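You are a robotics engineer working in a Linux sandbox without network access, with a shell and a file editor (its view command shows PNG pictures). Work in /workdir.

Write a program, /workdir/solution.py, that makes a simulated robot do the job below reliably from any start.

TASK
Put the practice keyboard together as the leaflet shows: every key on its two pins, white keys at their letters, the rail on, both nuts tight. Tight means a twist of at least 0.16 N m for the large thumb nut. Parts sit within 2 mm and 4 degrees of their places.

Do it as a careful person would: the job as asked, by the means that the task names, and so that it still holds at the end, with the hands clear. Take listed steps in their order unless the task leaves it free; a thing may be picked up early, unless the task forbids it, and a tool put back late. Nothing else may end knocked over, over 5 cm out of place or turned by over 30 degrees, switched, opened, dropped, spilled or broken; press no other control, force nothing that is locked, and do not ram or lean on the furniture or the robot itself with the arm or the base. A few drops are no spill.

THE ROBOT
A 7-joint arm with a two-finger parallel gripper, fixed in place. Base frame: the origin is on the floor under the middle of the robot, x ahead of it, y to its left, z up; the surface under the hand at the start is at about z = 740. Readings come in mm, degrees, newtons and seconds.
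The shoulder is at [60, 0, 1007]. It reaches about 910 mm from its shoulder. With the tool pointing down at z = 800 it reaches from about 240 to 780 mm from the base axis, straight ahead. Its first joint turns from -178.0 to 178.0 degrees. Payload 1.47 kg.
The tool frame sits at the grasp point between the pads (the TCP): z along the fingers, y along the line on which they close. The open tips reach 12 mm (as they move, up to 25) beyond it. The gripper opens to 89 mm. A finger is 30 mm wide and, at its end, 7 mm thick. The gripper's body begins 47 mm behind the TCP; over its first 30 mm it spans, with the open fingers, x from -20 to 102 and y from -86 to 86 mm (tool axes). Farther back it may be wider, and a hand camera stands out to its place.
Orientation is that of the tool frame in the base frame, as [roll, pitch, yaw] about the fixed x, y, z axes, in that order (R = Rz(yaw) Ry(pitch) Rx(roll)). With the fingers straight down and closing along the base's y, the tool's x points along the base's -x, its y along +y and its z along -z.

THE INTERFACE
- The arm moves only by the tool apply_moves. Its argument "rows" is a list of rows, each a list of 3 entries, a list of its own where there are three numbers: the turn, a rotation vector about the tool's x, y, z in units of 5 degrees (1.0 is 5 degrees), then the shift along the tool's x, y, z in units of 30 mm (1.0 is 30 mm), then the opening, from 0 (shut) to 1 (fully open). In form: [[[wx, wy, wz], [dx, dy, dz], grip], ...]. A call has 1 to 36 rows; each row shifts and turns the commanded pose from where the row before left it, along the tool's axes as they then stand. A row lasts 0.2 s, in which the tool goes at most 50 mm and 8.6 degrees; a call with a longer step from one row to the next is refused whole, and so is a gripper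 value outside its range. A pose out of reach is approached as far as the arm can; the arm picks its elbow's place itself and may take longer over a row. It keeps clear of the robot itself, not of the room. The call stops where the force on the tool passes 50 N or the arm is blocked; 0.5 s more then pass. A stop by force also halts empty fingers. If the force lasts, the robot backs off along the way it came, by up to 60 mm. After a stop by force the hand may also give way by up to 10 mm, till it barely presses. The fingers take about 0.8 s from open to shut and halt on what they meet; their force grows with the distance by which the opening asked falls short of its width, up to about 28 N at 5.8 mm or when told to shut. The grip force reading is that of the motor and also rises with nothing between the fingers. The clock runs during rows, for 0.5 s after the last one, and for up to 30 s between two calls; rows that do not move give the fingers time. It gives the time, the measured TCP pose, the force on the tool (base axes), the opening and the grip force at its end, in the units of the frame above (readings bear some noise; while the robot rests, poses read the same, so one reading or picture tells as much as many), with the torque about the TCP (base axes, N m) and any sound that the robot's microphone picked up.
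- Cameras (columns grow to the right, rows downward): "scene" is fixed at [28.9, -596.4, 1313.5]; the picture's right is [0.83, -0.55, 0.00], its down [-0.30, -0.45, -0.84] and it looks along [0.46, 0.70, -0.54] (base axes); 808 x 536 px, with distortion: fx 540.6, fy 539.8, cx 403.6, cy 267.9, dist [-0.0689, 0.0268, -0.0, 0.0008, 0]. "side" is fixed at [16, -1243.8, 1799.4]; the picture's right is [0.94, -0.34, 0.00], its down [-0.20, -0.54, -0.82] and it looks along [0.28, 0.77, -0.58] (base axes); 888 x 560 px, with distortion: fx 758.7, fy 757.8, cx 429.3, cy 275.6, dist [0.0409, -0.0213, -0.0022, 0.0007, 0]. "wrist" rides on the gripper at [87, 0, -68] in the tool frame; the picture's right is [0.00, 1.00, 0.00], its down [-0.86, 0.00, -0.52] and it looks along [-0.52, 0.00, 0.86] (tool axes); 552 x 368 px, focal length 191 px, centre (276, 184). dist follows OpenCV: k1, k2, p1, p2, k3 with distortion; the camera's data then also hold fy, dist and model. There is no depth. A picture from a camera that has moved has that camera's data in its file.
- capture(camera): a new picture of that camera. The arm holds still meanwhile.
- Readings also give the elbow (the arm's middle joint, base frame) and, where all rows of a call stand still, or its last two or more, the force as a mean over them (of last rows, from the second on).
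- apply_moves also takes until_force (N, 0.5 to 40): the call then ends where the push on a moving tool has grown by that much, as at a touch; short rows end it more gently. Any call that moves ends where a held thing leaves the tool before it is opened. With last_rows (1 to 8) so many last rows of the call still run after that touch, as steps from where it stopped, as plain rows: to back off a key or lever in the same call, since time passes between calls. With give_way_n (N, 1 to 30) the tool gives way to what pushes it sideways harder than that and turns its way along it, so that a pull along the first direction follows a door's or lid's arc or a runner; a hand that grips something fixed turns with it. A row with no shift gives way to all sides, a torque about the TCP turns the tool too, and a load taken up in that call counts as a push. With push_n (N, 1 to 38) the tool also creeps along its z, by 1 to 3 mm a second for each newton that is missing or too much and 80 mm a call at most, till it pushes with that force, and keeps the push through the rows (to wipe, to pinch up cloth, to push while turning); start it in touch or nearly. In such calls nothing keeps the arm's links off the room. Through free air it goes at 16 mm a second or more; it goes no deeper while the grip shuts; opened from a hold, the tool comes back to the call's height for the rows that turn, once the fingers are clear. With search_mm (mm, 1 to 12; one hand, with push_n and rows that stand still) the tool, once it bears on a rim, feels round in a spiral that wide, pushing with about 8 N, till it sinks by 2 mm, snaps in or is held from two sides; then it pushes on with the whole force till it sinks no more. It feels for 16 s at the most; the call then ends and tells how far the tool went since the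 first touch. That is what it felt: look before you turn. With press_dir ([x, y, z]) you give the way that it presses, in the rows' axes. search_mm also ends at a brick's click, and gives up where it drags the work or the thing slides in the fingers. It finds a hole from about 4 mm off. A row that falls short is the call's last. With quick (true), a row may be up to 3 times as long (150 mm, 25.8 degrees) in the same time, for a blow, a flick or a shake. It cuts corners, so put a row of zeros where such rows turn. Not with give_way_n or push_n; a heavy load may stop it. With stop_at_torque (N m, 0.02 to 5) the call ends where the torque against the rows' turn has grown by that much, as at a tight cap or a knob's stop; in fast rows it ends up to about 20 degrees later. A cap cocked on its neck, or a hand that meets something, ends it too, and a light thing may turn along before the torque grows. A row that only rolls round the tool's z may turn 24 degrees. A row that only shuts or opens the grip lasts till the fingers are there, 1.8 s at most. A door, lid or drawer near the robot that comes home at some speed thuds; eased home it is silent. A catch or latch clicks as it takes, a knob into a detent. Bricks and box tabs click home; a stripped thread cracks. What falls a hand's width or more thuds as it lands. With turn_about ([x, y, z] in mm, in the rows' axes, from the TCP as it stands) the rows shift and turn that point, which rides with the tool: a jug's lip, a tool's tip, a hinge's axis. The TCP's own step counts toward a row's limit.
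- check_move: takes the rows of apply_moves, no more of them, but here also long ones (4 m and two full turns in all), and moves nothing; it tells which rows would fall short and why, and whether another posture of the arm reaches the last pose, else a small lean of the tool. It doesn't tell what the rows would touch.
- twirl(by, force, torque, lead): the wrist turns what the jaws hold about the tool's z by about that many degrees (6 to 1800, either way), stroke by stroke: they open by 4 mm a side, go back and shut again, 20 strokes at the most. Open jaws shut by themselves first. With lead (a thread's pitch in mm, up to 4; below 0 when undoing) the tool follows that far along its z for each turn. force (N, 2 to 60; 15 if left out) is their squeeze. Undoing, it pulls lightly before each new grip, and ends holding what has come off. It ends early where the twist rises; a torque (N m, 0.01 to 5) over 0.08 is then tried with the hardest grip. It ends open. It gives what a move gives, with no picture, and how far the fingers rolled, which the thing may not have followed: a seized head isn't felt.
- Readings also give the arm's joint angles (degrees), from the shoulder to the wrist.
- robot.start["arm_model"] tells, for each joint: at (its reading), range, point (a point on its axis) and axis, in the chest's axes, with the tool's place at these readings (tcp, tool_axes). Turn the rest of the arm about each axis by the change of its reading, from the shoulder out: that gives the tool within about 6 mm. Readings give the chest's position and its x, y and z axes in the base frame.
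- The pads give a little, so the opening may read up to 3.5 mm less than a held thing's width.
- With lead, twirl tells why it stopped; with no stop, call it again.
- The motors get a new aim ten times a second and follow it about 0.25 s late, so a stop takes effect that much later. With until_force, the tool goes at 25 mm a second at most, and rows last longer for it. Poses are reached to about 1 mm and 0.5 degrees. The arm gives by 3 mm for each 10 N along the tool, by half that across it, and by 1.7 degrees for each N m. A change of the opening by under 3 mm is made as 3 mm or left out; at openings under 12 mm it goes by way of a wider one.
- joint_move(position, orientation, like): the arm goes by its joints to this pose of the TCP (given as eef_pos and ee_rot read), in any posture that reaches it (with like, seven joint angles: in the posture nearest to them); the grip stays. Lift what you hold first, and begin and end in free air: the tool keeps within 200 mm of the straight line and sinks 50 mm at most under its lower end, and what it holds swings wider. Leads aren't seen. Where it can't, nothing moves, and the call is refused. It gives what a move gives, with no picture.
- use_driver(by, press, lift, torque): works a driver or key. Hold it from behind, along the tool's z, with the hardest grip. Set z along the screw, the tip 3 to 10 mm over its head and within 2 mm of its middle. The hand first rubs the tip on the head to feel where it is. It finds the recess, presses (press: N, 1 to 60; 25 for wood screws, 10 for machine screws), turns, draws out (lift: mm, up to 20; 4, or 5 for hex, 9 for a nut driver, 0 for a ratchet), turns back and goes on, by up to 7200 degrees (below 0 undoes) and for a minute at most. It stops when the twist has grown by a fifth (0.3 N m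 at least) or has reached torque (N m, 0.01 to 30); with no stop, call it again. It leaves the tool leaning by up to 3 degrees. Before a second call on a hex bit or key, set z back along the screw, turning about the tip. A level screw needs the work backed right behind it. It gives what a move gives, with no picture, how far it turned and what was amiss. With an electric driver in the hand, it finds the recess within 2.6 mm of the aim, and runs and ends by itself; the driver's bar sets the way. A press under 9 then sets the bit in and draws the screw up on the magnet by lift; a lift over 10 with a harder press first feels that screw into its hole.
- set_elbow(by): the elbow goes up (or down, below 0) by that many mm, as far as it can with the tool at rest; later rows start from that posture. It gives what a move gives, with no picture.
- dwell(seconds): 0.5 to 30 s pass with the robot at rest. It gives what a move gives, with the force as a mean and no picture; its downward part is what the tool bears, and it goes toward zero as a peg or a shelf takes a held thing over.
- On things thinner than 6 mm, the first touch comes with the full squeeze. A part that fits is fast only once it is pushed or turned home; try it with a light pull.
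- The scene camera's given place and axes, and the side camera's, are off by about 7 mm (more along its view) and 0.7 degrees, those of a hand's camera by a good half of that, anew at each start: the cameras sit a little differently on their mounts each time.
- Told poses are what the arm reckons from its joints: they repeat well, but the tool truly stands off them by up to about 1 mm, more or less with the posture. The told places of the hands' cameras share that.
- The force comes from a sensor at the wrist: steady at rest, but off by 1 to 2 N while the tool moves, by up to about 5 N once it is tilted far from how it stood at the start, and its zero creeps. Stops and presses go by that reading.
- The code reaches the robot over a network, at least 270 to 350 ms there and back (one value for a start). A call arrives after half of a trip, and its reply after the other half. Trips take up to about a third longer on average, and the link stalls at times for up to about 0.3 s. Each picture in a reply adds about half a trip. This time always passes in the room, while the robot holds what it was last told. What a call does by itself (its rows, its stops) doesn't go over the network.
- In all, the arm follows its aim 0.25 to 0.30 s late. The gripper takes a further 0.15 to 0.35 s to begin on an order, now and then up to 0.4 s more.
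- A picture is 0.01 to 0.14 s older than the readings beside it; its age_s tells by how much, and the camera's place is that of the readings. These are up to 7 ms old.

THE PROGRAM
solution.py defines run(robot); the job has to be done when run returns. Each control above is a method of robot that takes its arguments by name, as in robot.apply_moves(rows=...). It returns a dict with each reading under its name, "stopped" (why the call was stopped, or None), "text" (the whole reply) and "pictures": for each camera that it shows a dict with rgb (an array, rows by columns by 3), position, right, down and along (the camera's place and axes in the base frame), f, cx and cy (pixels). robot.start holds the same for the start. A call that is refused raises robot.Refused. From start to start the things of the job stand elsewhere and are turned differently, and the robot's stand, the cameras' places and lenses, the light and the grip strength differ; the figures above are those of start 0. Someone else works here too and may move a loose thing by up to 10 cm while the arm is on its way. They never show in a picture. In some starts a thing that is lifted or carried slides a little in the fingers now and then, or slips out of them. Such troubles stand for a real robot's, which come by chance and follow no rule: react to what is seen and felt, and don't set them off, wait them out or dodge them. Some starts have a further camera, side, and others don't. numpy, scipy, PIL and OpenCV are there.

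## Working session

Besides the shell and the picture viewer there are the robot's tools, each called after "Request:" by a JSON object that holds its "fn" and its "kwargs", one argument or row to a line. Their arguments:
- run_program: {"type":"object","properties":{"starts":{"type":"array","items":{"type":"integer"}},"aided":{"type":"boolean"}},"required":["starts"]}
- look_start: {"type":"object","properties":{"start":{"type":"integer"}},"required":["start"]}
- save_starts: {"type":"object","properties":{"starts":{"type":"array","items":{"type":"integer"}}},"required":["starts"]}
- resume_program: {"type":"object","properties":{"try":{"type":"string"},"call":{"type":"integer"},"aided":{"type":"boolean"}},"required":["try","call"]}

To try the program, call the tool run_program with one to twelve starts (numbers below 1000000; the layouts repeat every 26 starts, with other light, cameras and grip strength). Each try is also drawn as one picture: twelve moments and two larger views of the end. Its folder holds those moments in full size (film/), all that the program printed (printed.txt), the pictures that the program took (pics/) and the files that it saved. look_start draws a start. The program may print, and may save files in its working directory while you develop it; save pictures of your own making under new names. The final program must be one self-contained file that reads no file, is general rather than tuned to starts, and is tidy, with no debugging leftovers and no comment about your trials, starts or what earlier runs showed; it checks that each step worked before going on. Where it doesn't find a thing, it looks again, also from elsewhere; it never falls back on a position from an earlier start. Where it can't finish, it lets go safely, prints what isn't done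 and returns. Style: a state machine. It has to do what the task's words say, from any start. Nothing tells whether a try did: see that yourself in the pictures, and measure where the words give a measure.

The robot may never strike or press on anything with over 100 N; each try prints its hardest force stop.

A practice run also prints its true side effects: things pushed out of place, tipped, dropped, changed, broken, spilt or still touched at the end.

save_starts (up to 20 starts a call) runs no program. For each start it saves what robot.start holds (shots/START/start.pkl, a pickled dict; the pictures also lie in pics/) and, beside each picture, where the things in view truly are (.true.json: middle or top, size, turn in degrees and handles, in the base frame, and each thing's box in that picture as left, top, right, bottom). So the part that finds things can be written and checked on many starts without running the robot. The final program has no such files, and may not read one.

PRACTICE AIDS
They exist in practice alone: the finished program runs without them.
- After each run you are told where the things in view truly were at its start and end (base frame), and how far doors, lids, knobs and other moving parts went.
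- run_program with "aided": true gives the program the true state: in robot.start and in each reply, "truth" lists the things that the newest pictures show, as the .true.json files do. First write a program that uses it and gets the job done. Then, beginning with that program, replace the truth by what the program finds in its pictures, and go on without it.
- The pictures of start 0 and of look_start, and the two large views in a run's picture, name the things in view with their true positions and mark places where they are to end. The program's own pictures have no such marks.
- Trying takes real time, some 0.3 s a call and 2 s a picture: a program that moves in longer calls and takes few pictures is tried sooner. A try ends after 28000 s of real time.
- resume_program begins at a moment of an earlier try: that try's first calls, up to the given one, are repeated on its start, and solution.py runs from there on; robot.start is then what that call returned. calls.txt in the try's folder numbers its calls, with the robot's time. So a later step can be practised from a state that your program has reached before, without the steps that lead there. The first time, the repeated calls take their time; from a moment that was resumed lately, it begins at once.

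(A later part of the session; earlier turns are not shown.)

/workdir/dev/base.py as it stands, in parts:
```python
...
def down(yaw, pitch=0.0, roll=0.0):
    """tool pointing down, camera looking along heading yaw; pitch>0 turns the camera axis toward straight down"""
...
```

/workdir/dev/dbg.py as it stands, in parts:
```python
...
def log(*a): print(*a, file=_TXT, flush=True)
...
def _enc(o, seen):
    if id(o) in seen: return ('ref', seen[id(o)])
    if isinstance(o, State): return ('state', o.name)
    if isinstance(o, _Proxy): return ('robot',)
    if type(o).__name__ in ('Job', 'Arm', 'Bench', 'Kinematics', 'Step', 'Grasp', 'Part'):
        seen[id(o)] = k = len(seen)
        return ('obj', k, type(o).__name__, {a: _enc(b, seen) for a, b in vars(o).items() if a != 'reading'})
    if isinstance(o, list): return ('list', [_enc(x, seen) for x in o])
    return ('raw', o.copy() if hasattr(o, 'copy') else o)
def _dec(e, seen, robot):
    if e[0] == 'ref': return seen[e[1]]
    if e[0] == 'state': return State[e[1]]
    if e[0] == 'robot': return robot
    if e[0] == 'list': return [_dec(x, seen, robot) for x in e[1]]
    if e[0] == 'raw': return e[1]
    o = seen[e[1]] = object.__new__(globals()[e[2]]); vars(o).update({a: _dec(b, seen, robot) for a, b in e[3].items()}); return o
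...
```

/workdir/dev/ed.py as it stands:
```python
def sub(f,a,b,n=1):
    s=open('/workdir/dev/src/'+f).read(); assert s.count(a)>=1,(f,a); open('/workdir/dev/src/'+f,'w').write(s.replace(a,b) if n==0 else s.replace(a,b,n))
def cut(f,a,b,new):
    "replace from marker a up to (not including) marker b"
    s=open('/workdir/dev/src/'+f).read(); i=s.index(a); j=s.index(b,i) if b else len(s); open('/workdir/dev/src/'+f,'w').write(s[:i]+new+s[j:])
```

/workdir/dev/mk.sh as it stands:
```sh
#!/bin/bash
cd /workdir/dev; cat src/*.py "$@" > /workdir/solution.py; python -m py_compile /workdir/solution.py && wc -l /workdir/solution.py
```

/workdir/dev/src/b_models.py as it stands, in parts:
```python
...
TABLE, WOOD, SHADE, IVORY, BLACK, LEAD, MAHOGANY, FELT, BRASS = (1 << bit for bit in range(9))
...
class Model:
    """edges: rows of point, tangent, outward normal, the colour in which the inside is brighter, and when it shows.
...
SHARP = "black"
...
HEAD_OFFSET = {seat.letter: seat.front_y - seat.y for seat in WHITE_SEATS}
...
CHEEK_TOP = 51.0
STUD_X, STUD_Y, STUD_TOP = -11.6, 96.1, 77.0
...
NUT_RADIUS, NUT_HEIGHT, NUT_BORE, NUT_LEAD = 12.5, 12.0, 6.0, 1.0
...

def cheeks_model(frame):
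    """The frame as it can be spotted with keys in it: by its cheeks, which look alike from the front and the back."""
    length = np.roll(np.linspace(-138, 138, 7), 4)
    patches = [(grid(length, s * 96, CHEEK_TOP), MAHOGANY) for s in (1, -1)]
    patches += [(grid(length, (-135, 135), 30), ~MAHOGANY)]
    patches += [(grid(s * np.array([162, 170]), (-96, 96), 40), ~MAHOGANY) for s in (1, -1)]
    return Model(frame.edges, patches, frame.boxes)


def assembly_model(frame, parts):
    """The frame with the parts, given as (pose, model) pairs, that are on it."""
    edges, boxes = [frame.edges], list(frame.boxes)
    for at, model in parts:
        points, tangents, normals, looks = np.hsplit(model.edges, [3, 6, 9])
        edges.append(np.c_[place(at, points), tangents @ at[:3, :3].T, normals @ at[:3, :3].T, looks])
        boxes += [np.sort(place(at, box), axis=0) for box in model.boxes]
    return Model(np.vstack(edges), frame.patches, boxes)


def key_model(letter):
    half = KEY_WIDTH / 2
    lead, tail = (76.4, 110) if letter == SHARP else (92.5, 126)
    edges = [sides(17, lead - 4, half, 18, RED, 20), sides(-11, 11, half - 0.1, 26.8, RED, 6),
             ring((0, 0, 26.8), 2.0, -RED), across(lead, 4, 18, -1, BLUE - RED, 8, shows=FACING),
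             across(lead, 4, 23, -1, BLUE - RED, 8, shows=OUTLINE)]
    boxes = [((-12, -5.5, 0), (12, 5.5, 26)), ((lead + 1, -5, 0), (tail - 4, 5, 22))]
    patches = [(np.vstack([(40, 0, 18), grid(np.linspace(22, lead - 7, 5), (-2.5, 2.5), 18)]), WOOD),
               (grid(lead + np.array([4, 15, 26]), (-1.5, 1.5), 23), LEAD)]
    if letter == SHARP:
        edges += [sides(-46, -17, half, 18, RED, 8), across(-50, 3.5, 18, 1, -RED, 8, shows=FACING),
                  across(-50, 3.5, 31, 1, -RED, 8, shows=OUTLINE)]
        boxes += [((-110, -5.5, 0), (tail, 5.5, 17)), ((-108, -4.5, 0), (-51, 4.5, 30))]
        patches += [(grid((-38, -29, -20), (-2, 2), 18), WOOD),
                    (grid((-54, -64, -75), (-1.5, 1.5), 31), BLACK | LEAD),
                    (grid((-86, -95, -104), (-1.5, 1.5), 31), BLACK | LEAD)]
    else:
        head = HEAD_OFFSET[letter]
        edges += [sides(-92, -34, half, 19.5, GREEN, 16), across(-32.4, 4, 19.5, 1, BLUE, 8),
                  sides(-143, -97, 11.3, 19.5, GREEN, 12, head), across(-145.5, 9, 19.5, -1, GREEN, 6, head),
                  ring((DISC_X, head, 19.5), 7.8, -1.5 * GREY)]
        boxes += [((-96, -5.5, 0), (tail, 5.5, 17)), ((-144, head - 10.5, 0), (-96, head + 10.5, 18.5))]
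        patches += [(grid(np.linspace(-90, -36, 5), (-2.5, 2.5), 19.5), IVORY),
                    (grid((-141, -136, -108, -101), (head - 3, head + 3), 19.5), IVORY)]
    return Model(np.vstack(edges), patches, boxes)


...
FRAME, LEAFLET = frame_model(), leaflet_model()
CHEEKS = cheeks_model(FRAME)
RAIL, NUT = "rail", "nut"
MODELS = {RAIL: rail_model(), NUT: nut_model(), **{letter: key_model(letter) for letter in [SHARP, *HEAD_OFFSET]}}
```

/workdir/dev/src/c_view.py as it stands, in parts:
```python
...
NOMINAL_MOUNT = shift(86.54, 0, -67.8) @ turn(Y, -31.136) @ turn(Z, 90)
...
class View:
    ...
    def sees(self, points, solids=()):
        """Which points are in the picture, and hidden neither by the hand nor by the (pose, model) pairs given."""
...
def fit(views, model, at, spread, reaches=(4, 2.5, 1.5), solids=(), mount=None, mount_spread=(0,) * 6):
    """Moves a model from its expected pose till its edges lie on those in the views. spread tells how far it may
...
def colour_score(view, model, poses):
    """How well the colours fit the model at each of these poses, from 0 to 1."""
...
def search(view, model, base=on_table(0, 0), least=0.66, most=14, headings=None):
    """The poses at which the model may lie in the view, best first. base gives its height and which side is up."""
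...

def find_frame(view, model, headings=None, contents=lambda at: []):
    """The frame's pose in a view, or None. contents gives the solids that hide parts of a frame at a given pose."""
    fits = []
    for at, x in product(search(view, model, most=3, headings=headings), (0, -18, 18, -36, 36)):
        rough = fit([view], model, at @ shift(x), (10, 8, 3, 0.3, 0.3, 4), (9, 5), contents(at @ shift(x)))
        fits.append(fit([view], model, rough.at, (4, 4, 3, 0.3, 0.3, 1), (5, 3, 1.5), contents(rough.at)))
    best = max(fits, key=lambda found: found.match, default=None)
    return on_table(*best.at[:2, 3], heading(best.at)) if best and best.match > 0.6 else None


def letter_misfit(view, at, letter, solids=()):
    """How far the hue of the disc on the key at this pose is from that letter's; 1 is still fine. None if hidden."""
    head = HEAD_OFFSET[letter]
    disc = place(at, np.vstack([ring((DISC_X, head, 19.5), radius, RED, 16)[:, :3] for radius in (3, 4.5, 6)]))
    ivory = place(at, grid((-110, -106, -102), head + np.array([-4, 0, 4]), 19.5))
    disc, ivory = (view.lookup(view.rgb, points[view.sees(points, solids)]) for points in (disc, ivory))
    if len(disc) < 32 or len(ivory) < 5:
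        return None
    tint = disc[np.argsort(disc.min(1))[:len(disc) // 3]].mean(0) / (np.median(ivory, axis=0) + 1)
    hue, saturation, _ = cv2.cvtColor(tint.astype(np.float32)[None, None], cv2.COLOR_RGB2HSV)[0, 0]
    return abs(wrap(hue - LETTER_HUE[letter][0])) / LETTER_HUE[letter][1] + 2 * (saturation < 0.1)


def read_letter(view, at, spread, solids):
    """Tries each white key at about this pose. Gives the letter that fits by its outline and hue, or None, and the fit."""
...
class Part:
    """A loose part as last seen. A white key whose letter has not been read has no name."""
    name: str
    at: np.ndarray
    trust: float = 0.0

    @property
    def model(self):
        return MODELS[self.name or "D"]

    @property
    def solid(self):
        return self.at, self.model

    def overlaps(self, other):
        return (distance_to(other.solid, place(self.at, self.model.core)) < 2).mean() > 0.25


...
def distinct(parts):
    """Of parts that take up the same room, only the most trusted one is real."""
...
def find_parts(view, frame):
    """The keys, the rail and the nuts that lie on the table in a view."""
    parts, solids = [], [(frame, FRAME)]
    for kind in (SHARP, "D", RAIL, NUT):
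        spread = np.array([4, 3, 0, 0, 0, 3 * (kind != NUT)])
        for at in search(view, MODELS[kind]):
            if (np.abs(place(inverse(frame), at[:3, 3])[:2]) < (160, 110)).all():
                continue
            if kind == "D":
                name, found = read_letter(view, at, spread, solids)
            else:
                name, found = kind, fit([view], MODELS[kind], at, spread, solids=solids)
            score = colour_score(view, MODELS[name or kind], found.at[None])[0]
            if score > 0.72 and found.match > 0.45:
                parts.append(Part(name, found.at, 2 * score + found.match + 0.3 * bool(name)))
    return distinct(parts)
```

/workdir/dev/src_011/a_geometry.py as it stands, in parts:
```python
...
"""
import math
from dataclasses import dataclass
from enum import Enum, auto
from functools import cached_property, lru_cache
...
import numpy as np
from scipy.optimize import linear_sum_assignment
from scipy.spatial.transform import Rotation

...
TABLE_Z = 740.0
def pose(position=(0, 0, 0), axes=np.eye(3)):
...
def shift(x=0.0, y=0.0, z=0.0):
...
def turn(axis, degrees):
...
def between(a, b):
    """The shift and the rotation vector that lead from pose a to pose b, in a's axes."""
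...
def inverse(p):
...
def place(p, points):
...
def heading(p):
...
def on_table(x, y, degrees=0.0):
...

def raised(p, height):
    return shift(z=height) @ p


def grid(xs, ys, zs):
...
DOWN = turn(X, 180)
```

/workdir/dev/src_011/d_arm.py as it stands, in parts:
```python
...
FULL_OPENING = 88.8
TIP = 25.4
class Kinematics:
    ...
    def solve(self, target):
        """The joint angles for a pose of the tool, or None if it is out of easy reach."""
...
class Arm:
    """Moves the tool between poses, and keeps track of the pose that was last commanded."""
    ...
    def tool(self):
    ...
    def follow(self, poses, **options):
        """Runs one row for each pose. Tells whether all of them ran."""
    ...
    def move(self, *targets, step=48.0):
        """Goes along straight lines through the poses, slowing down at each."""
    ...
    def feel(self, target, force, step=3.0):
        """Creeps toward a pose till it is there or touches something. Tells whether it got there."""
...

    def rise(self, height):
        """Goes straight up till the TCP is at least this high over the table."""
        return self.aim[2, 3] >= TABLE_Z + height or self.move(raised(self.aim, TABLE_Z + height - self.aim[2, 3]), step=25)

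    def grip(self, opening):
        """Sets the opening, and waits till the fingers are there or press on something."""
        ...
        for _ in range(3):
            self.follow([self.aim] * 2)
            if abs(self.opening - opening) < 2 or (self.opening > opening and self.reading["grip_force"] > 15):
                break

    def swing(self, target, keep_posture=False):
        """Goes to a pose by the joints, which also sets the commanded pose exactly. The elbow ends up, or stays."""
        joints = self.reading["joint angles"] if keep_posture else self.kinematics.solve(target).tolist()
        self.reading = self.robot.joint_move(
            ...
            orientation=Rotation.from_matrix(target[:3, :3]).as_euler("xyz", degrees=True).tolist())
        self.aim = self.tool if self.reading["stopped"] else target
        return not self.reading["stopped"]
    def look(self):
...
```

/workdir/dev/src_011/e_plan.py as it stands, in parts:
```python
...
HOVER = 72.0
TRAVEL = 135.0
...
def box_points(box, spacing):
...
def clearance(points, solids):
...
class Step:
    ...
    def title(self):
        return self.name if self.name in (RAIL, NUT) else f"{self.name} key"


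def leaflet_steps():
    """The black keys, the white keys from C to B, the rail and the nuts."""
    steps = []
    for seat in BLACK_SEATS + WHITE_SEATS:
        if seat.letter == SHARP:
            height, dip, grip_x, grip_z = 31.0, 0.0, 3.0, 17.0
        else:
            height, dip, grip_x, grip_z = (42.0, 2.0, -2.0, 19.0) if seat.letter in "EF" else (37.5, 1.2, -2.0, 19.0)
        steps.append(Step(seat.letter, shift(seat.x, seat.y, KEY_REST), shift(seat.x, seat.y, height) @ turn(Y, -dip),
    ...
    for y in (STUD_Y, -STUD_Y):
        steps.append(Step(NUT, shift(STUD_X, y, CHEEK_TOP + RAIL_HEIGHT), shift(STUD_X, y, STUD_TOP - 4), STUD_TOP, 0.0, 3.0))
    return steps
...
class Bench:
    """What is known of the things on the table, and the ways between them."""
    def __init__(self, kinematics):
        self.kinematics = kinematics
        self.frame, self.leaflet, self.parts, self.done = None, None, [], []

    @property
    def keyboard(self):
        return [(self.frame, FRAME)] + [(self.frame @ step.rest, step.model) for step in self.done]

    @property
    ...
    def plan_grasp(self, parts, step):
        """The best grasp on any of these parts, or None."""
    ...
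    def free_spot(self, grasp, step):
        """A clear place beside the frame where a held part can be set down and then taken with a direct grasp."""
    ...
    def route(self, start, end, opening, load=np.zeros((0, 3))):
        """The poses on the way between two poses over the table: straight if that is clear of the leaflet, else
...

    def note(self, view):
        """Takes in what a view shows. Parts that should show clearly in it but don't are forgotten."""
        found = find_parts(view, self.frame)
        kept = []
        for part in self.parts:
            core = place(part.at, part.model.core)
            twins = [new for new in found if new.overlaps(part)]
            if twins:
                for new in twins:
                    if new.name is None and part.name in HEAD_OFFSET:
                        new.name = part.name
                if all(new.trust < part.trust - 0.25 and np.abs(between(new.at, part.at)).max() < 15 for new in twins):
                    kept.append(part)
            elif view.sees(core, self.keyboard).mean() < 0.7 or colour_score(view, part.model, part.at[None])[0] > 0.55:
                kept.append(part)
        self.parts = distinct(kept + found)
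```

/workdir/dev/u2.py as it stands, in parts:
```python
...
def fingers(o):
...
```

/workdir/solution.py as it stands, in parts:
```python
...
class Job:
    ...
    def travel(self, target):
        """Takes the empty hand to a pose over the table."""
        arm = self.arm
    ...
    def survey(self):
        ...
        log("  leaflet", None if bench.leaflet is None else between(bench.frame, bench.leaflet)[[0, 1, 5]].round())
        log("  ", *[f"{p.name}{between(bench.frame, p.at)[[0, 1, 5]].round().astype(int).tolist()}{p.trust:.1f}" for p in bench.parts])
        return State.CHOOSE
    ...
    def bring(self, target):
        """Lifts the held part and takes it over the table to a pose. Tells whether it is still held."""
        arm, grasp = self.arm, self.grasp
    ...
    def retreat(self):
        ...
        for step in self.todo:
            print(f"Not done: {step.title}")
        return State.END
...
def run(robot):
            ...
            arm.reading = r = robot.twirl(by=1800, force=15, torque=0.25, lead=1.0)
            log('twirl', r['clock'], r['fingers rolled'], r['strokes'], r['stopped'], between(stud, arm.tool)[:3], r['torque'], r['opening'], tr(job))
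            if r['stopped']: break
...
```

```bash
cd /workdir/dev && python - <<'E'
from ed import *
# ---- vision
cut('c_view.py','def find_frame(','def letter_misfit(','''def find_frame(view, model, headings=None, solids=()):
    """The frame's pose in a view, or None."""
    fits = []
    for at, x in product(search(view, model, most=3, headings=headings), (0, -18, 18, -36, 36)):
        rough = fit([view], model, at @ shift(x), (10, 8, 3, 0.3, 0.3, 4), (9, 5), solids)
        fits.append(fit([view], model, rough.at, (4, 4, 3, 0.3, 0.3, 1), (5, 3, 1.5), solids))
    best = max(fits, key=lambda found: found.match, default=None)
    return flat(best.at) if best and best.match > 0.6 else None


''')
sub('a_geometry.py','''def raised(''','''def flat(p):
    """The nearest pose that stands level on the table."""
    return on_table(*p[:2, 3], heading(p))


def raised(''')
sub('c_view.py','''    return distinct(parts)''','''    return parts''')
sub('c_view.py','''    """The keys, the rail and the nuts that lie on the table in a view."""''','''    """What may be keys, the rail and nuts on the table in a view."""''')
cut('b_models.py','def cheeks_model(','def key_model(','''def assembly_model(frame, parts):
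    """The frame with the parts on it, given as (pose, model) pairs. Keys hide its felt, so it is spotted by its cheeks."""
    edges, boxes = [frame.edges], list(frame.boxes)
    for at, model in parts:
        points, tangents, normals, looks = np.hsplit(model.edges, [3, 6, 9])
        edges.append(np.c_[place(at, points), tangents @ at[:3, :3].T, normals @ at[:3, :3].T, looks])
        boxes += [np.sort(place(at, box), axis=0) for box in model.boxes]
    length = np.roll(np.linspace(-138, 138, 7), 4)
    patches = [(grid(length, s * 96, CHEEK_TOP), MAHOGANY) for s in (1, -1)]
    patches += [(grid(length, (-135, 135), 30), ~MAHOGANY)]
    patches += [(grid(s * np.array([162, 170]), (-96, 96), 40), ~MAHOGANY) for s in (1, -1)]
    return Model(np.vstack(edges), patches, boxes)


''')
sub('b_models.py','CHEEKS = cheeks_model(FRAME)\n','')
# ---- plan
sub('e_plan.py','shift(STUD_X, y, STUD_TOP - 4), STUD_TOP, 0.0, 3.0))','shift(STUD_X, y, STUD_TOP - NUT_BORE),\n                          STUD_TOP, 0.0, 3.0))')
sub('e_plan.py','''        self.frame, self.leaflet, self.parts, self.done = None, None, [], []

    @property
    def keyboard(self):
        return [(self.frame, FRAME)] + [(self.frame @ step.rest, step.model) for step in self.done]
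''','''        self.frame, self.leaflet = None, None
        self.parts, self.mistaken, self.done = [], [], []

    @property
    def assembly(self):
        return assembly_model(FRAME, [(step.rest, step.model) for step in self.done])

    @property
    def keyboard(self):
        return [(self.frame, self.assembly)]
''')
cut('e_plan.py','    def note(self, view):',None,'''    def note(self, view):
        """Takes in what a view shows. Parts that should show clearly in it but don't are forgotten."""
        solids, kept = self.keyboard, []
        for part in self.parts:
            there = fit([view], part.model, part.at, part.play, solids=solids).at
            if view.sees(place(part.at, part.model.core), solids).mean() < 0.7 \\
                    or colour_score(view, part.model, there[None])[0] > 0.6:
                kept.append(part)
        found = [new for new in find_parts(view, self.frame)
                 if clearance(new.at[None, :3, 3], self.furniture) > 0
                 and not any(new.name == old.name and np.abs(between(old.at, new.at)).max() < 8 for old in self.mistaken)]
        for new, old in product(found, kept):
            if new.name is None and old.name in HEAD_OFFSET and new.overlaps(old):
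                new.name = old.name
        self.parts = distinct(kept + found)

    def track(self, view, part, least):
        """Measures a part again near where it was. Tells whether it is still there."""
        found = fit([view], part.model, part.at, part.play, (8, 5, 3, 1.5), self.solids(but=part))
        log("  track", between(part.at, found.at)[[0, 1, 5]], round(found.match, 2), round(found.lengthwise, 2), found.count)
        if found.match >= least:
            part.at = found.at
        return found.match >= least

    def confirm(self, view, part):
        """Measures a part from close by, and reads its letter again. A part that isn't there is forgotten."""
        if self.track(view, part, 0.8) and colour_score(view, part.model, part.at[None])[0] > 0.45:
            if part.name not in (SHARP, RAIL, NUT):
                letter, found = read_letter(view, part.at, part.play / 2, self.solids(but=part))
                part.name, part.at = letter or part.name, found.at
            part.trust = max(part.trust, 3.2)
            return True
        self.parts.remove(part)
        self.mistaken.append(part)
        return False

    def measure_frame(self, view, solids):
        """The frame's pose as a close view shows it, or None if it is no longer about where it was."""
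        for spread, reaches in (((1.5, 1.5, 1, 0.1, 0.1, 0.3), (2.5, 1.5)), ((5, 5, 1, 0.1, 0.1, 1.5), (8, 5, 3, 1.5))):
            whole = fit([view], self.assembly, self.frame, spread, reaches, solids)
            log("  frame", between(self.frame, whole.at), round(whole.match, 2), round(whole.lengthwise, 2), whole.count)
            if min(whole.match, whole.lengthwise) > 0.58:
                self.frame = flat(whole.at)
                return fit([view], FRAME, whole.at, (0.6, 0.6, 0.8, 0.1, 0.1, 0.2), (1.5,), solids + self.keyboard).at
        return None
''')
sub('c_view.py','''    def overlaps(self, other):''','''    @property
    def play(self):
        """How far it may be off along and about its axes when it is looked at again."""
        return np.array([4, 4, 0, 0, 0, 3 * (self.name != NUT)])

    def overlaps(self, other):''')
# ---- arm
cut('d_arm.py','    def rise(self, height):','    def grip(','''    def screw(self, part, degrees, force):
        """Turns the held part clockwise about its upright axis, pushing it down. part is its pose."""
        self.follow([part @ turn(Z, -angle) @ inverse(part) @ self.aim for angle in np.arange(8, degrees + 1, 8)], push_n=force)
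        self.aim = raised(self.aim, self.tool[2, 3] - self.aim[2, 3])

    def twirl(self, torque):
        """Screws on what lies between the fingers, for some strokes. Tells why it stopped, or None if it may go on."""
        self.reading = self.robot.twirl(by=1800, force=15, torque=torque, lead=NUT_LEAD)
        self.aim, self.asked = self.tool, self.opening
        return self.reading["stopped"]

    def rise(self, height):
        """Goes straight up till the TCP is at least this high over the table."""
        return self.aim[2, 3] >= TABLE_Z + height or self.move(raised(self.aim, TABLE_Z + height - self.aim[2, 3]), step=25)

''')
cut('d_arm.py','        joints = self.reading["joint angles"] if keep_posture','        self.aim = self.tool if self.reading["stopped"] else target','''        joints = None if keep_posture else self.kinematics.solve(target)
        try:
            self.reading = self.robot.joint_move(
                position=target[:3, 3].tolist(), like=self.reading["joint angles"] if joints is None else joints.tolist(),
                orientation=Rotation.from_matrix(target[:3, :3]).as_euler("xyz", degrees=True).tolist())
        except self.robot.Refused:
            return self.move(target)
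''')
E
cat > src/f_job.py <<'E'


# --------------------------------------------------------------------------------------------------- job

TIGHT = 0.25
MOST_GRASPS, MOST_SURVEYS, MOST_INSERTIONS = 12, 3, 12
AIMS = ((0, 0), (0, 0), (0.7, 0), (-0.7, 0), (0, 0.7), (0, -0.7))


class State(Enum):
    FIND_FRAME = auto()
    CALIBRATE = auto()
    SURVEY = auto()
    CHOOSE = auto()
    APPROACH = auto()
    LOOK_AROUND = auto()
    PICK = auto()
    SET_DOWN = auto()
    CARRY = auto()
    ALIGN = auto()
    FOLLOW_FRAME = auto()
    PUT_ON = auto()
    TIGHTEN = auto()
    CHECK = auto()
    RETAKE = auto()
    RETREAT = auto()
    END = auto()


class Job:
    """The state machine. Each state is the method of that name, and gives the state that comes next."""

    def __init__(self, robot):
        self.robot, self.arm = robot, Arm(robot)
        self.bench = Bench(self.arm.kinematics)
        self.todo, self.spent = leaflet_steps(), Counter()
        self.grasp, self.holding, self.release, self.let_go, self.tight = None, False, None, None, False

    def run(self, state=State.FIND_FRAME):
        while state is not State.END:
            self.spent[state] += 1
            try:
                state = getattr(self, state.name.lower())()
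            except self.robot.Refused as refusal:
                print(f"The robot refused a move: {refusal}")
                state = State.END if self.spent[State.RETREAT] > 1 else State.RETREAT

    @property
    def step(self):
        return self.todo[0]

    @property
    def held(self):
        """The pose of the part in the hand."""
        return self.arm.tool @ inverse(self.grasp.hold)

    # ---- moves that several states make

    def travel(self, target, opening=FULL_OPENING):
        """Takes the empty hand to a pose over the table."""
        arm = self.arm
        arm.rise(TRAVEL)
        arm.asked = opening
        over = raised(target, max(0.0, TABLE_Z + TRAVEL - target[2, 3]))
        return arm.move(*self.bench.route(arm.aim, over, max(arm.opening, opening)), target) and arm.swing(target)

    def view_pose(self, x, y, height, pitch):
        """A pose to look down from, given in the frame's axes and drawn toward the robot as far as need be."""
        at = self.bench.frame @ shift(x, y, height) @ DOWN @ turn(Y, pitch)
        inward = (self.arm.kinematics.shoulder - at[:3, 3]) * (1, 1, 0)
        for _ in range(20):
            if self.arm.kinematics.reaches(at):
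                break
            at = shift(*(0.025 * inward)) @ at
        return at

    def bring(self, target):
        """Lifts the held part and takes it over the table to a pose. Tells whether it is still held."""
        arm, grasp = self.arm, self.grasp
        load = place(inverse(grasp.hold), np.vstack([box_points(box, 20) for box in grasp.part.model.boxes]))
        up = raised(arm.aim, CARRY - (self.held[2, 3] - TABLE_Z))
        over = raised(target, CARRY - (target[2, 3] - TABLE_Z)) @ grasp.hold
        arrived = arm.move(up, *self.bench.route(up, over, grasp.width, load), target @ grasp.hold, step=35)
        log("  brought", arrived, arm.opening, arm.force, between(self.bench.frame, self.held)[:3])
        return self.still_holding()

    def still_holding(self):
        if "left the tool" in (self.arm.reading["stopped"] or ""):
            self.arm.wait()
        self.holding = self.arm.opening > self.grasp.width - 4
        return self.holding

    def take_hold(self):
        """Shuts the fingers. If they don't meet the part's width, they open again."""
        arm, grasp = self.arm, self.grasp
        opening = arm.asked
        arm.grip(0)
        log("  grip", arm.opening, arm.reading["grip_force"], arm.force)
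        self.holding = abs(arm.opening - grasp.width) < 3
        if not self.holding:
            arm.grip(opening)
        return self.holding

    def open_hand(self, gap):
        self.let_go, self.holding = self.arm.aim, False
        self.arm.grip(self.grasp.width + gap)

    # ---- finding things

    def find_frame(self):
        arm, kinematics = self.arm, self.arm.kinematics
        for azimuth in (kinematics.azimuth(arm.tool), 0, 40, -40, 80, -80):
            arm.swing(on_table(*kinematics.shoulder[:2], azimuth) @ shift(380, 0, 340) @ DOWN @ turn(Y, 28))
            for self.bench.frame in search(arm.look(), FRAME, most=1):
                arm.move(self.view_pose(0, 0, 220, 20))
                self.bench.frame = find_frame(arm.look(), FRAME)
                if self.bench.frame is not None:
                    return State.CALIBRATE
        return State.RETREAT

    def calibrate(self):
        """Finds where the camera truly sits on the hand, from views of the frame with the hand turned three ways."""
        arm, views = self.arm, []
        for x, y, spin in ((-20, 20, 90), (30, 0, 0), (-20, -20, -90), (-40, 0, 0)):
            arm.move(self.bench.frame @ shift(x, y, 130) @ turn(Z, spin) @ DOWN)
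            views.append(arm.look())
        found = fit(views, FRAME, self.bench.frame, (8, 8, 0, 0.1, 0.1, 2), (12, 9, 6, 4, 2.5, 1.5, 1.5),
                    mount=NOMINAL_MOUNT, mount_spread=(5, 5, 5, 0.7, 0.7, 0.7))
        log("  cal", round(found.match, 2), round(found.lengthwise, 2), between(NOMINAL_MOUNT, found.mount), found.at[:3, 3], heading(found.at))
        if min(found.match, found.lengthwise) < 0.6:
            arm.rise(300)
            return State.FIND_FRAME if self.spent[State.CALIBRATE] < 3 else State.RETREAT
        arm.mount, self.bench.frame = found.mount, flat(found.at)
        return State.SURVEY

    def survey(self):
        """Looks over the whole table, each time from another height."""
        arm, bench = self.arm, self.bench
        if self.spent[State.SURVEY] > MOST_SURVEYS:
            return State.RETREAT
        height, pitch = ((270, 26), (340, 32), (230, 15))[self.spent[State.SURVEY] - 1]
        bench.mistaken.clear()
        for y in (0, 200, 430, -200, -430):
            self.travel(self.view_pose(0, y, height + 40 * (y == 0), pitch))
            view = arm.look()
            if bench.leaflet is None:
                bench.leaflet = find_leaflet(view)
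            bench.note(view)
        log("  leaflet", None if bench.leaflet is None else between(bench.frame, bench.leaflet)[[0, 1, 5]].round())
        log("  ", *[f"{p.name}{between(bench.frame, p.at)[[0, 1, 5]].round().astype(int).tolist()}{p.trust:.1f}" for p in bench.parts])
        return State.CHOOSE

    def look_around(self):
        """Looks at the table near the hand, where something isn't as it was."""
        x, y = between(self.bench.frame, self.arm.aim)[:2]
        self.travel(self.view_pose(min(x, 60) - 20, y, 260, 24))
        self.bench.note(self.arm.look())
        log("  ", *[f"{p.name}{between(self.bench.frame, p.at)[[0, 1, 5]].round().astype(int).tolist()}{p.trust:.1f}" for p in self.bench.parts])
        return State.CHOOSE

    # ---- taking a part

    def choose(self):
        if not self.todo or self.spent[State.CHOOSE] > MOST_GRASPS:
            return State.RETREAT
        parts = self.bench.parts
        named = [part for part in parts if part.name == self.step.name]
        unread = [part for part in parts if part.name is None and self.step.name in HEAD_OFFSET]
        self.grasp = self.bench.plan_grasp(named or unread, self.step)
        if self.grasp:
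            log("  grasp", self.grasp.direct, between(DOWN, self.grasp.hold), between(self.bench.frame, self.grasp.part.at)[[0, 1, 5]])
        return State.APPROACH if self.grasp else State.SURVEY

    def approach(self):
        grasp = self.grasp
        if not (self.travel(raised(grasp.tool, HOVER), grasp.opening + 12) and self.bench.confirm(self.arm.look(), grasp.part)):
            return State.LOOK_AROUND
        grasp.direct &= grasp.part.name is not None
        return State.PICK if grasp.part.name in (self.step.name, None) else State.CHOOSE

    def pick(self):
        arm, grasp = self.arm, self.grasp
        arm.asked = grasp.opening
        reached = arm.move(raised(grasp.tool, 35)) and arm.swing(raised(grasp.tool, 33), keep_posture=True) \
            and arm.feel(grasp.tool, 6, 5)
        log("  down", reached, between(grasp.tool, arm.tool), arm.opening)
        if not (reached and self.bench.track(arm.look(), grasp.part, 0.6) and self.take_hold()):
            return State.LOOK_AROUND
        self.bench.parts.remove(grasp.part)
        miss = between(grasp.tool, arm.tool)
        grasp.hold = grasp.hold @ shift(miss[0], 0, miss[2]) @ turn(Y, miss[4])
        return State.CARRY if grasp.direct else State.SET_DOWN

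    def set_down(self):
        """Lays the held part on a clear spot, to be taken again with a better grasp."""
        arm, grasp = self.arm, self.grasp
        spot = self.bench.free_spot(grasp, self.step)
        spot = grasp.part.at if spot is None else spot
        if not self.bring(raised(spot, 15)):
            return State.LOOK_AROUND
        arm.feel(raised(spot, -3) @ grasp.hold, 3, 2)
        log("  set", between(spot, self.held), arm.force)
        self.open_hand(7)
        self.bench.parts.append(Part(grasp.part.name, spot, grasp.part.trust))
        return State.CHOOSE

    # ---- putting it on

    def carry(self):
        grasp, step = self.grasp, self.step
        if step.name in (RAIL, NUT):
            spin = turn(Z, heading(grasp.hold))
            grasp.part.at, grasp.hold = grasp.part.at @ spin, inverse(spin) @ grasp.hold
        return State.ALIGN if self.bring(self.bench.frame @ step.above(10)) else State.LOOK_AROUND

    def align(self):
        """Measures the held part and the frame in one picture."""
        grasp, step = self.grasp, self.step
        if self.spent[State.ALIGN] > MOST_INSERTIONS:
            return State.RETREAT
        view = self.arm.look()
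        held = find_held(view, step.model, view.tool @ inverse(grasp.hold))
        log("  hand", between(view.tool @ inverse(grasp.hold), held.at), round(held.match, 2), round(held.lengthwise, 2), held.count)
        if held.match < 0.55:
            return State.SET_DOWN
        grasp.hold = inverse(held.at) @ view.tool
        if not step.suits(grasp.hold):
            return State.SET_DOWN
        frame = self.bench.measure_frame(view, [(held.at, step.model)])
        if frame is None:
            return State.FOLLOW_FRAME
        self.release = frame @ shift(*AIMS[self.spent[State.PUT_ON] % len(AIMS)]) @ step.release
        return State.PUT_ON

    def follow_frame(self):
        """Looks for a frame that has been moved, with the part still in the hand."""
        arm, bench = self.arm, self.bench
        for x, height in ((-20, 190), (-60, 250), (20, 250)):
            arm.rise(TRAVEL + 20)
            arm.move(self.view_pose(x, 0, height, 0), step=35)
            if not self.still_holding():
                return State.LOOK_AROUND
            turned = heading(bench.frame)
            frame = find_frame(arm.look(), bench.assembly, (turned - 45, turned + 45), [(self.held, self.step.model)])
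            if frame is not None:
                bench.frame = frame
                return State.CARRY
        return State.RETREAT

    def put_on(self):
        """Lowers the part over its pin or studs. Where it bears on their tips, it is twisted or felt round."""
        arm, hold, step, release = self.arm, self.grasp.hold, self.step, self.release
        arm.swing(raised(release, step.top + 6 - step.release[2, 3]) @ hold, keep_posture=True)
        log("  over", between(release, self.held))
        arm.feel(release @ hold, 4 if step.name == NUT else 6, 2.5)
        log("  insert", between(release, self.held), arm.force, arm.reading["torque"], arm.opening)
        if between(release, self.held)[2] > 2 and self.still_holding():
            if step.name == NUT:
                arm.screw(self.held, 64, 4)
            else:
                arm.search(6, 3)
            log("  search", between(release, self.held), arm.force, arm.reading["torque"], arm.opening)
        if not self.still_holding():
            return State.CHECK
        miss = between(release, self.held)
        if np.linalg.norm(miss[:2]) < 4 and (abs(miss[2]) < 2 if step.name == NUT else miss[2] < 3):
            self.open_hand(8 if step.name == NUT else 5)
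            return State.TIGHTEN if step.name == NUT else State.CHECK
        arm.move(raised(arm.aim, step.top + 10 - (self.held[2, 3] - TABLE_Z)), step=10)
        return State.CARRY

    def tighten(self):
        """Runs the nut down its stud and turns it tight, with the tool centred on it."""
        arm = self.arm
        nut = self.let_go @ inverse(self.grasp.hold)
        arm.move(raised(flat(nut), nut[2, 3] - TABLE_Z + self.step.grip_z + TIP) @ turn(Z, heading(self.grasp.hold)) @ DOWN, step=10)
        for _ in range(6):
            stop = arm.twirl(TIGHT)
            log("  twirl", arm.reading["fingers rolled"], arm.reading["strokes"], between(self.bench.frame @ self.step.rest, arm.tool)[:3], arm.opening)
            if stop:
                break
        self.tight = "rose to the torque" in (stop or "")
        return State.CHECK

    def check(self):
        """Looks whether the part sits in its place; if not at first, then once more from higher up."""
        arm, bench, step = self.arm, self.bench, self.step
        for lift in (45, 40):
            arm.move(raised(arm.aim, lift), step=20)
            arm.grip(40)
            if bench.is_seated(arm.look(), step) and (self.tight or step.name != NUT):
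                bench.done.append(self.todo.pop(0))
                self.spent.clear()
                self.tight = False
                return State.CHOOSE
        return State.RETAKE if self.let_go is not None and self.spent[State.RETAKE] < 3 else State.LOOK_AROUND

    def retake(self):
        """Goes back to a part that was let go of but isn't seated."""
        arm, step = self.arm, self.step
        arm.grip(self.grasp.width + (8 if step.name == NUT else 5))
        arm.move(raised(self.let_go, 25))
        arm.feel(self.let_go, 6, 4)
        if not self.take_hold():
            return State.LOOK_AROUND
        if step.name == NUT:
            return State.TIGHTEN
        arm.move(raised(arm.aim, step.top + 10 - step.release[2, 3]), step=10)
        return State.CARRY

    def retreat(self):
        if self.holding and self.spent[State.RETREAT] == 1:
            self.set_down()
        self.arm.rise(250)
        for step in self.todo:
            print(f"Not done: {step.title}")
        return State.END


def run(robot):
    Job(robot).run()
E
python - <<'E'
from ed import *
sub('a_geometry.py','import math\n','import math\nfrom collections import Counter\n')
sub('a_geometry.py','from scipy.optimize import linear_sum_assignment\n','')
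sub('d_arm.py','''    def grip(self, opening):''','''    def wait(self):
        self.follow([self.aim] * 4)

    def grip(self, opening):''')
sub('c_view.py','def letter_misfit(','''def find_leaflet(view):
    fits = [fit([view], LEAFLET, at, (6, 0, 0, 0, 0, 2), (6, 3, 1.5)) for at in search(view, LEAFLET, most=3, least=0.8)]
    return next((found.at for found in fits if found.match > 0.8 and found.count > 15), None)


def find_held(view, model, expected):
    """Fits a part that lies between the fingers, where it may have slid or tipped."""
    fits = []
    for x, z, pitch in product((0, -8, 8), (0, -5), (0, -5, 5, -12, 12)):
        start = expected @ shift(x, 0, z) @ turn(Y, pitch)
        fits.append(fit([view], model, start, (4, 0.5, 2, 0.5, 2, 0.5 * (model.turns > 1)), (8, 6, 4, 2.5, 1.5)))
        if min(fits[-1].match, fits[-1].lengthwise) > 0.8:
            return fits[-1]
    return max(fits, key=lambda found: found.match + found.lengthwise - 0.004 * np.abs(between(expected, found.at)).sum())


def letter_misfit(''')
sub('e_plan.py','''        return self.name if self.name in (RAIL, NUT) else f"{self.name} key"
''','''        return self.name if self.name in (RAIL, NUT) else f"{self.name} key"

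    def above(self, gap):
        """The part's pose in the frame when it is this far over what it slides on."""
        return raised(self.rest, self.top + gap - self.rest[2, 3])

    def suits(self, hold):
        """Whether the part can be put on with the tool at this pose on it."""
        tips = between(shift(self.grip_x, 0, self.grip_z) @ DOWN, hold @ shift(z=TIP))
        return abs(tips[0]) < 8 and abs(tips[2]) < 7 and abs(tips[4]) < 7
''')
s=open('src/e_plan.py').read()
s+='''
    def is_seated(self, view, step):
        """Whether a view shows the part of this step in its place."""
        frame = self.measure_frame(view, [(self.frame @ step.rest, step.model)])
        rest = (self.frame if frame is None else frame) @ step.rest
        found = fit([view], step.model, rest, (1.5, 1.5, 5, 1, 2, 1), (5, 3, 1.5), self.keyboard)
        front = np.array([0 if step.name in (RAIL, NUT) else -100, 0, 0])
        miss = place(found.at, front) - place(rest, front)
        log("  rest", between(rest, found.at), miss, round(found.match, 2), round(found.lengthwise, 2), found.count)
        return found.match > (0.6 if step.name == RAIL else 0.8) and np.linalg.norm(miss[:2]) < 2 and abs(miss[2]) < 3.5
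'''
open('src/e_plan.py','w').write(s)
E
grep -n "self.todo\[0\].name\|def _hook\|def g(self)" dbg.py; ./mk.sh dbg.py; python -m pyflakes /workdir/solution.py 2>&1 | head
```

```text
44:def _hook(name):
46:    def g(self):
48:        log(f"#{self.robot.n} {self.arm.reading['clock']:.0f}s {name.upper()}", self.todo[0].name if self.todo else '')
1356 /workdir/solution.py
python3.13: No module named pyflakes
```

```bash
cd /workdir/dev && python - <<'E'
from ed import *
sub('f_job.py','''        self.let_go, self.holding = self.arm.aim, False
''','''        self.holding = False
''')
sub('f_job.py','''            self.open_hand(8 if step.name == NUT else 5)
''','''            self.let_go = arm.tool
            self.open_hand(8 if step.name == NUT else 5)
''')
sub('f_job.py','''        self.bench.parts.remove(grasp.part)
''','''        self.bench.parts.remove(grasp.part)
        self.let_go, self.tight = None, False
''')
sub('f_job.py','''                self.tight = False
''','')
sub('f_job.py','''        log("  brought", arrived, arm.opening''','''        log("  brought", arrived, arm.opening''')
E
cat > names.py <<'E'
import ast,builtins,sys
src=open(sys.argv[1] if len(sys.argv)>1 else '/workdir/solution.py').read(); t=ast.parse(src)
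defs=set(dir(builtins)); 
for n in ast.walk(t):
    if isinstance(n,(ast.FunctionDef,ast.ClassDef)): defs.add(n.name)
    elif isinstance(n,ast.Name) and isinstance(n.ctx,ast.Store): defs.add(n.id)
    elif isinstance(n,ast.arg): defs.add(n.arg)
    elif isinstance(n,ast.alias): defs.add((n.asname or n.name).split('.')[0])
    elif isinstance(n,ast.ExceptHandler) and n.name: defs.add(n.name)
used={n.id for n in ast.walk(t) if isinstance(n,ast.Name) and isinstance(n.ctx,ast.Load)}|{n.attr for n in ast.walk(t) if isinstance(n,ast.Attribute) and isinstance(n.ctx,ast.Load)}
print('undefined',{n.id for n in ast.walk(t) if isinstance(n,ast.Name) and isinstance(n.ctx,ast.Load)}-defs)
print('unused',sorted(defs-set(dir(builtins))-used))
E
./mk.sh dbg.py; python names.py
```

```text
1357 /workdir/solution.py
undefined {'experiment'}
unused ['_', '__getattr__', '__init__', 'align', 'approach', 'calibrate', 'carry', 'check', 'choose', 'follow_frame', 'lean', 'look_around', 'pick', 'put_on', 'retake', 'retreat', 'survey', 'tighten']
```

Request:
{"fn": "run_program", "kwargs": {
  "starts": [13,16],
  "aided": true
}}

```text
start 13: the program crashed; ended at 0 s after 0 calls; force stops 0; side effects: none; picture: runs/015_start13/film.png
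truly, at the start (base frame, mm): key frame middle [467.0, 67.0, 779.0], turned -96.0 degrees; white c key middle [440.0, -182.0, 753.0], turned -87.0 degrees; black key middle [467.0, 284.0, 755.0], turned -92.0 degrees; white d key middle [394.0, 524.0, 753.0], turned -84.0 degrees; black key middle [416.0, -370.0, 755.0], turned -85.0 degrees; white e key middle [417.0, 378.0, 753.0], turned -90.0 degrees; white f key middle [501.0, -304.0, 753.0], turned -91.0 degrees; black key middle [442.0, -86.0, 755.0], turned -89.0 degrees; white g key middle [404.0, 243.0, 753.0], turned -90.0 degrees; black key middle [481.0, -231.0, 755.0], turned -84.0 degrees; white a key middle [429.0, -121.0, 753.0], turned -90.0 degrees; black key middle [396.0, 417.0, 755.0], turned -91.0 degrees; white b key middle [395.0, 338.0, 753.0], turned -90.0 degrees; key stop rail middle [627.0, 326.0, 747.0], turned -94.0 degrees; large thumb nut middle [625.0, -89.0, 746.0], turned -35.0 degrees; large thumb nut middle [614.0, -172.0, 746.0], turned -81.0 degrees
truly, at the end (base frame, mm): key frame middle [467.0, 67.0, 779.0], turned -96.0 degrees; white c key middle [440.0, -182.0, 753.0], turned -87.0 degrees; black key middle [467.0, 284.0, 755.0], turned -92.0 degrees; white d key middle [394.0, 524.0, 753.0], turned -84.0 degrees; black key middle [416.0, -370.0, 755.0], turned -85.0 degrees; white e key middle [417.0, 378.0, 753.0], turned -90.0 degrees; white f key middle [501.0, -304.0, 753.0], turned -91.0 degrees; black key middle [442.0, -86.0, 755.0], turned -89.0 degrees; white g key middle [404.0, 243.0, 753.0], turned -90.0 degrees; black key middle [481.0, -231.0, 755.0], turned -84.0 degrees; white a key middle [429.0, -121.0, 753.0], turned -90.0 degrees; black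 key middle [396.0, 417.0, 755.0], turned -91.0 degrees; white b key middle [395.0, 338.0, 753.0], turned -90.0 degrees; key stop rail middle [627.0, 326.0, 747.0], turned -94.0 degrees; large thumb nut middle [625.0, -89.0, 746.0], turned -35.0 degrees; large thumb nut middle [614.0, -172.0, 746.0], turned -81.0 degrees
Traceback (most recent call last):
  File "solution.py", line 1355, in run
    job.run()
    ~~~~~~~^^
  File "solution.py", line 1012, in run
    state = getattr(self, state.name.lower())()
  File "solution.py", line 1338, in g
    _SNAP.append((name.upper(), self.robot.n, self.arm.reading['clock'], _pk.dumps(_enc(self, {}))))
                                                                         ~~~~~~~~~^^^^^^^^^^^^^^^^
_pickle.PicklingError: Can't pickle <enum 'State'>: import of module '<run_path>' failed

start 16: the program crashed; ended at 0 s after 0 calls; force stops 0; side effects: none; picture: runs/015_start16/film.png
truly, at the start (base frame, mm): key frame middle [415.0, 9.0, 779.0], turned -90.0 degrees; white c key middle [399.0, -228.0, 753.0], turned -89.0 degrees; black key middle [444.0, 212.0, 755.0], turned -86.0 degrees; white d key middle [495.0, 557.0, 753.0], turned -86.0 degrees; black key middle [409.0, -429.0, 755.0], turned -99.0 degrees; white e key middle [405.0, 345.0, 753.0], turned -84.0 degrees; white f key middle [448.0, -332.0, 753.0], turned -90.0 degrees; black key middle [456.0, -129.0, 755.0], turned -89.0 degrees; white g key middle [473.0, 146.0, 753.0], turned -90.0 degrees; black key middle [414.0, -275.0, 755.0], turned -96.0 degrees; white a key middle [414.0, -179.0, 753.0], turned -89.0 degrees; black key middle [486.0, 483.0, 755.0], turned -94.0 degrees; white b key middle [402.0, 265.0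, 753.0], turned -89.0 degrees; key stop rail middle [605.0, 330.0, 747.0], turned 102.0 degrees; large thumb nut middle [625.0, -168.0, 746.0], turned -28.0 degrees; large thumb nut middle [634.0, -255.0, 746.0], turned -106.0 degrees
truly, at the end (base frame, mm): key frame middle [415.0, 9.0, 779.0], turned -90.0 degrees; white c key middle [399.0, -228.0, 753.0], turned -89.0 degrees; black key middle [444.0, 212.0, 755.0], turned -86.0 degrees; white d key middle [495.0, 557.0, 753.0], turned -86.0 degrees; black key middle [409.0, -429.0, 755.0], turned -99.0 degrees; white e key middle [405.0, 345.0, 753.0], turned -84.0 degrees; white f key middle [448.0, -332.0, 753.0], turned -90.0 degrees; black key middle [456.0, -129.0, 755.0], turned -89.0 degrees; white g key middle [473.0, 146.0, 753.0], turned -90.0 degrees; black key middle [414.0, -275.0, 755.0], turned -96.0 degrees; white a key middle [414.0, -179.0, 753.0], turned -89.0 degrees; black key middle [486.0, 483.0, 755.0], turned -94.0 degrees; white b key middle [402.0, 265.0, 753.0], turned -89.0 degrees; key stop rail middle [605.0, 330.0, 747.0], turned 102.0 degrees; large thumb nut middle [625.0, -168.0, 746.0], turned -28.0 degrees; large thumb nut middle [634.0, -255.0, 746.0], turned -106.0 degrees
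Traceback (most recent call last):
  File "solution.py", line 1355, in run
    job.run()
    ~~~~~~~^^
  File "solution.py", line 1012, in run
    state = getattr(self, state.name.lower())()
  File "solution.py", line 1338, in g
    _SNAP.append((name.upper(), self.robot.n, self.arm.reading['clock'], _pk.dumps(_enc(self, {}))))
                                                                         ~~~~~~~~~^^^^^^^^^^^^^^^^
_pickle.PicklingError: Can't pickle <enum 'State'>: import of module '<run_path>' failed
```

```bash
cd /workdir/dev && python - <<'E'
s=open('dbg.py').read()
s=s.replace("    if isinstance(o, list): return","    if isinstance(o, Counter): return ('counter', {k.name: v for k, v in o.items()})\n    if isinstance(o, list): return")
s=s.replace("    if e[0] == 'robot'","    if e[0] == 'counter': return Counter({State[k]: v for k, v in e[1].items()})\n    if e[0] == 'robot'")
open('dbg.py','w').write(s)
E
./mk.sh dbg.py; ls /workdir/shots | head -3; cat > smoke.py <<'E'
import pickle,runpy,os,glob,copy
os.chdir('/tmp')
st=pickle.load(open(sorted(glob.glob('/workdir/shots/*/start.pkl'))[0],'rb'))
class R:
    class Refused(Exception): pass
    start=st
    def __getattr__(s,n):
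        def f(**k): r=dict(st); r['stopped']=None; r['text']=''; return r
        return f
runpy.run_path('/workdir/solution.py')['run'](R())
E
timeout 300 python smoke.py | tail -2
```

```text
1359 /workdir/solution.py
0
1
10
Not done: nut
Not done: nut
```

Request:
{"fn": "run_program", "kwargs": {
  "starts": [13,16],
  "aided": true
}}

```text
start 13: the program ran to its end; ended at 876 s after 305 calls; force stops 0; side effects: none; picture: runs/016_start13/film.png
truly, at the start (base frame, mm): key frame middle [467.0, 67.0, 779.0], turned -96.0 degrees; white c key middle [440.0, -182.0, 753.0], turned -87.0 degrees; black key middle [467.0, 284.0, 755.0], turned -92.0 degrees; white d key middle [394.0, 524.0, 753.0], turned -84.0 degrees; black key middle [416.0, -370.0, 755.0], turned -85.0 degrees; white e key middle [417.0, 378.0, 753.0], turned -90.0 degrees; white f key middle [501.0, -304.0, 753.0], turned -91.0 degrees; black key middle [442.0, -86.0, 755.0], turned -89.0 degrees; white g key middle [404.0, 243.0, 753.0], turned -90.0 degrees; black key middle [481.0, -231.0, 755.0], turned -84.0 degrees; white a key middle [429.0, -121.0, 753.0], turned -90.0 degrees; black key middle [396.0, 417.0, 755.0], turned -91.0 degrees; white b key middle [395.0, 338.0, 753.0], turned -90.0 degrees; key stop rail middle [627.0, 326.0, 747.0], turned -94.0 degrees; large thumb nut middle [625.0, -89.0, 746.0], turned -35.0 degrees; large thumb nut middle [614.0, -172.0, 746.0], turned -81.0 degrees
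truly, at the end (base frame, mm): key frame middle [467.0, 67.0, 779.0], turned -96.0 degrees; white c key middle [477.0, 137.0, 781.0], turned -96.0 degrees; black key middle [498.0, 97.0, 783.0], turned -96.0 degrees; white d key middle [475.0, 114.0, 781.0], turned -96.0 degrees; black key middle [488.0, 2.0, 783.0], turned -96.0 degrees; white e key middle [472.0, 90.0, 781.0], turned -96.0 degrees; white f key middle [470.0, 67.0, 781.0], turned -96.0 degrees; black key middle [502.0, 125.0, 783.0], turned -96.0 degrees; white g key middle [467.0, 44.0, 781.0], turned -96.0 degrees; black key middle [494.0, 56.0, 783.0], turned -96.0 degrees; white a key middle [464.0, 20.0, 781.0], turned -96.0 degrees; black key middle [491.0, 29.0, 783.0], turned -96.0 degrees; white b key middle [462.0, -3.0, 781.0], turned -96.0 degrees; key stop rail middle [456.0, 68.0, 798.0], turned -96.0 degrees; large thumb nut middle [467.0, 164.0, 811.0], turned 22.0 degrees; large thumb nut middle [446.0, -27.0, 811.0], turned -107.0 degrees

start 16: the program ran to its end; ended at 933 s after 318 calls; force stops 0; side effects: none; picture: runs/016_start16/film.png
truly, at the start (base frame, mm): key frame middle [415.0, 9.0, 779.0], turned -90.0 degrees; white c key middle [399.0, -228.0, 753.0], turned -89.0 degrees; black key middle [444.0, 212.0, 755.0], turned -86.0 degrees; white d key middle [495.0, 557.0, 753.0], turned -86.0 degrees; black key middle [409.0, -429.0, 755.0], turned -99.0 degrees; white e key middle [405.0, 345.0, 753.0], turned -84.0 degrees; white f key middle [448.0, -332.0, 753.0], turned -90.0 degrees; black key middle [456.0, -129.0, 755.0], turned -89.0 degrees; white g key middle [473.0, 146.0, 753.0], turned -90.0 degrees; black key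 middle [414.0, -275.0, 755.0], turned -96.0 degrees; white a key middle [414.0, -179.0, 753.0], turned -89.0 degrees; black key middle [486.0, 483.0, 755.0], turned -94.0 degrees; white b key middle [402.0, 265.0, 753.0], turned -89.0 degrees; key stop rail middle [605.0, 330.0, 747.0], turned 102.0 degrees; large thumb nut middle [625.0, -168.0, 746.0], turned -28.0 degrees; large thumb nut middle [634.0, -255.0, 746.0], turned -106.0 degrees
truly, at the end (base frame, mm): key frame middle [415.0, 9.0, 779.0], turned -90.0 degrees; white c key middle [417.0, 80.0, 781.0], turned -90.0 degrees; black key middle [443.0, 42.0, 783.0], turned -90.0 degrees; white d key middle [417.0, 56.0, 781.0], turned -90.0 degrees; black key middle [443.0, -26.0, 783.0], turned -90.0 degrees; white e key middle [417.0, 33.0, 781.0], turned -90.0 degrees; white f key middle [417.0, 9.0, 781.0], turned -90.0 degrees; black key middle [443.0, 70.0, 783.0], turned -90.0 degrees; white g key middle [418.0, -14.0, 781.0], turned -90.0 degrees; black key middle [443.0, 1.0, 783.0], turned -90.0 degrees; white a key middle [418.0, -38.0, 781.0], turned -90.0 degrees; black key middle [443.0, -53.0, 783.0], turned -90.0 degrees; white b key middle [417.0, -62.0, 781.0], turned -90.0 degrees; key stop rail middle [404.0, 8.0, 798.0], turned 90.0 degrees; large thumb nut middle [404.0, 105.0, 811.0], turned -8.0 degrees; large thumb nut middle [404.0, -87.0, 811.0], turned -99.0 degrees
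```

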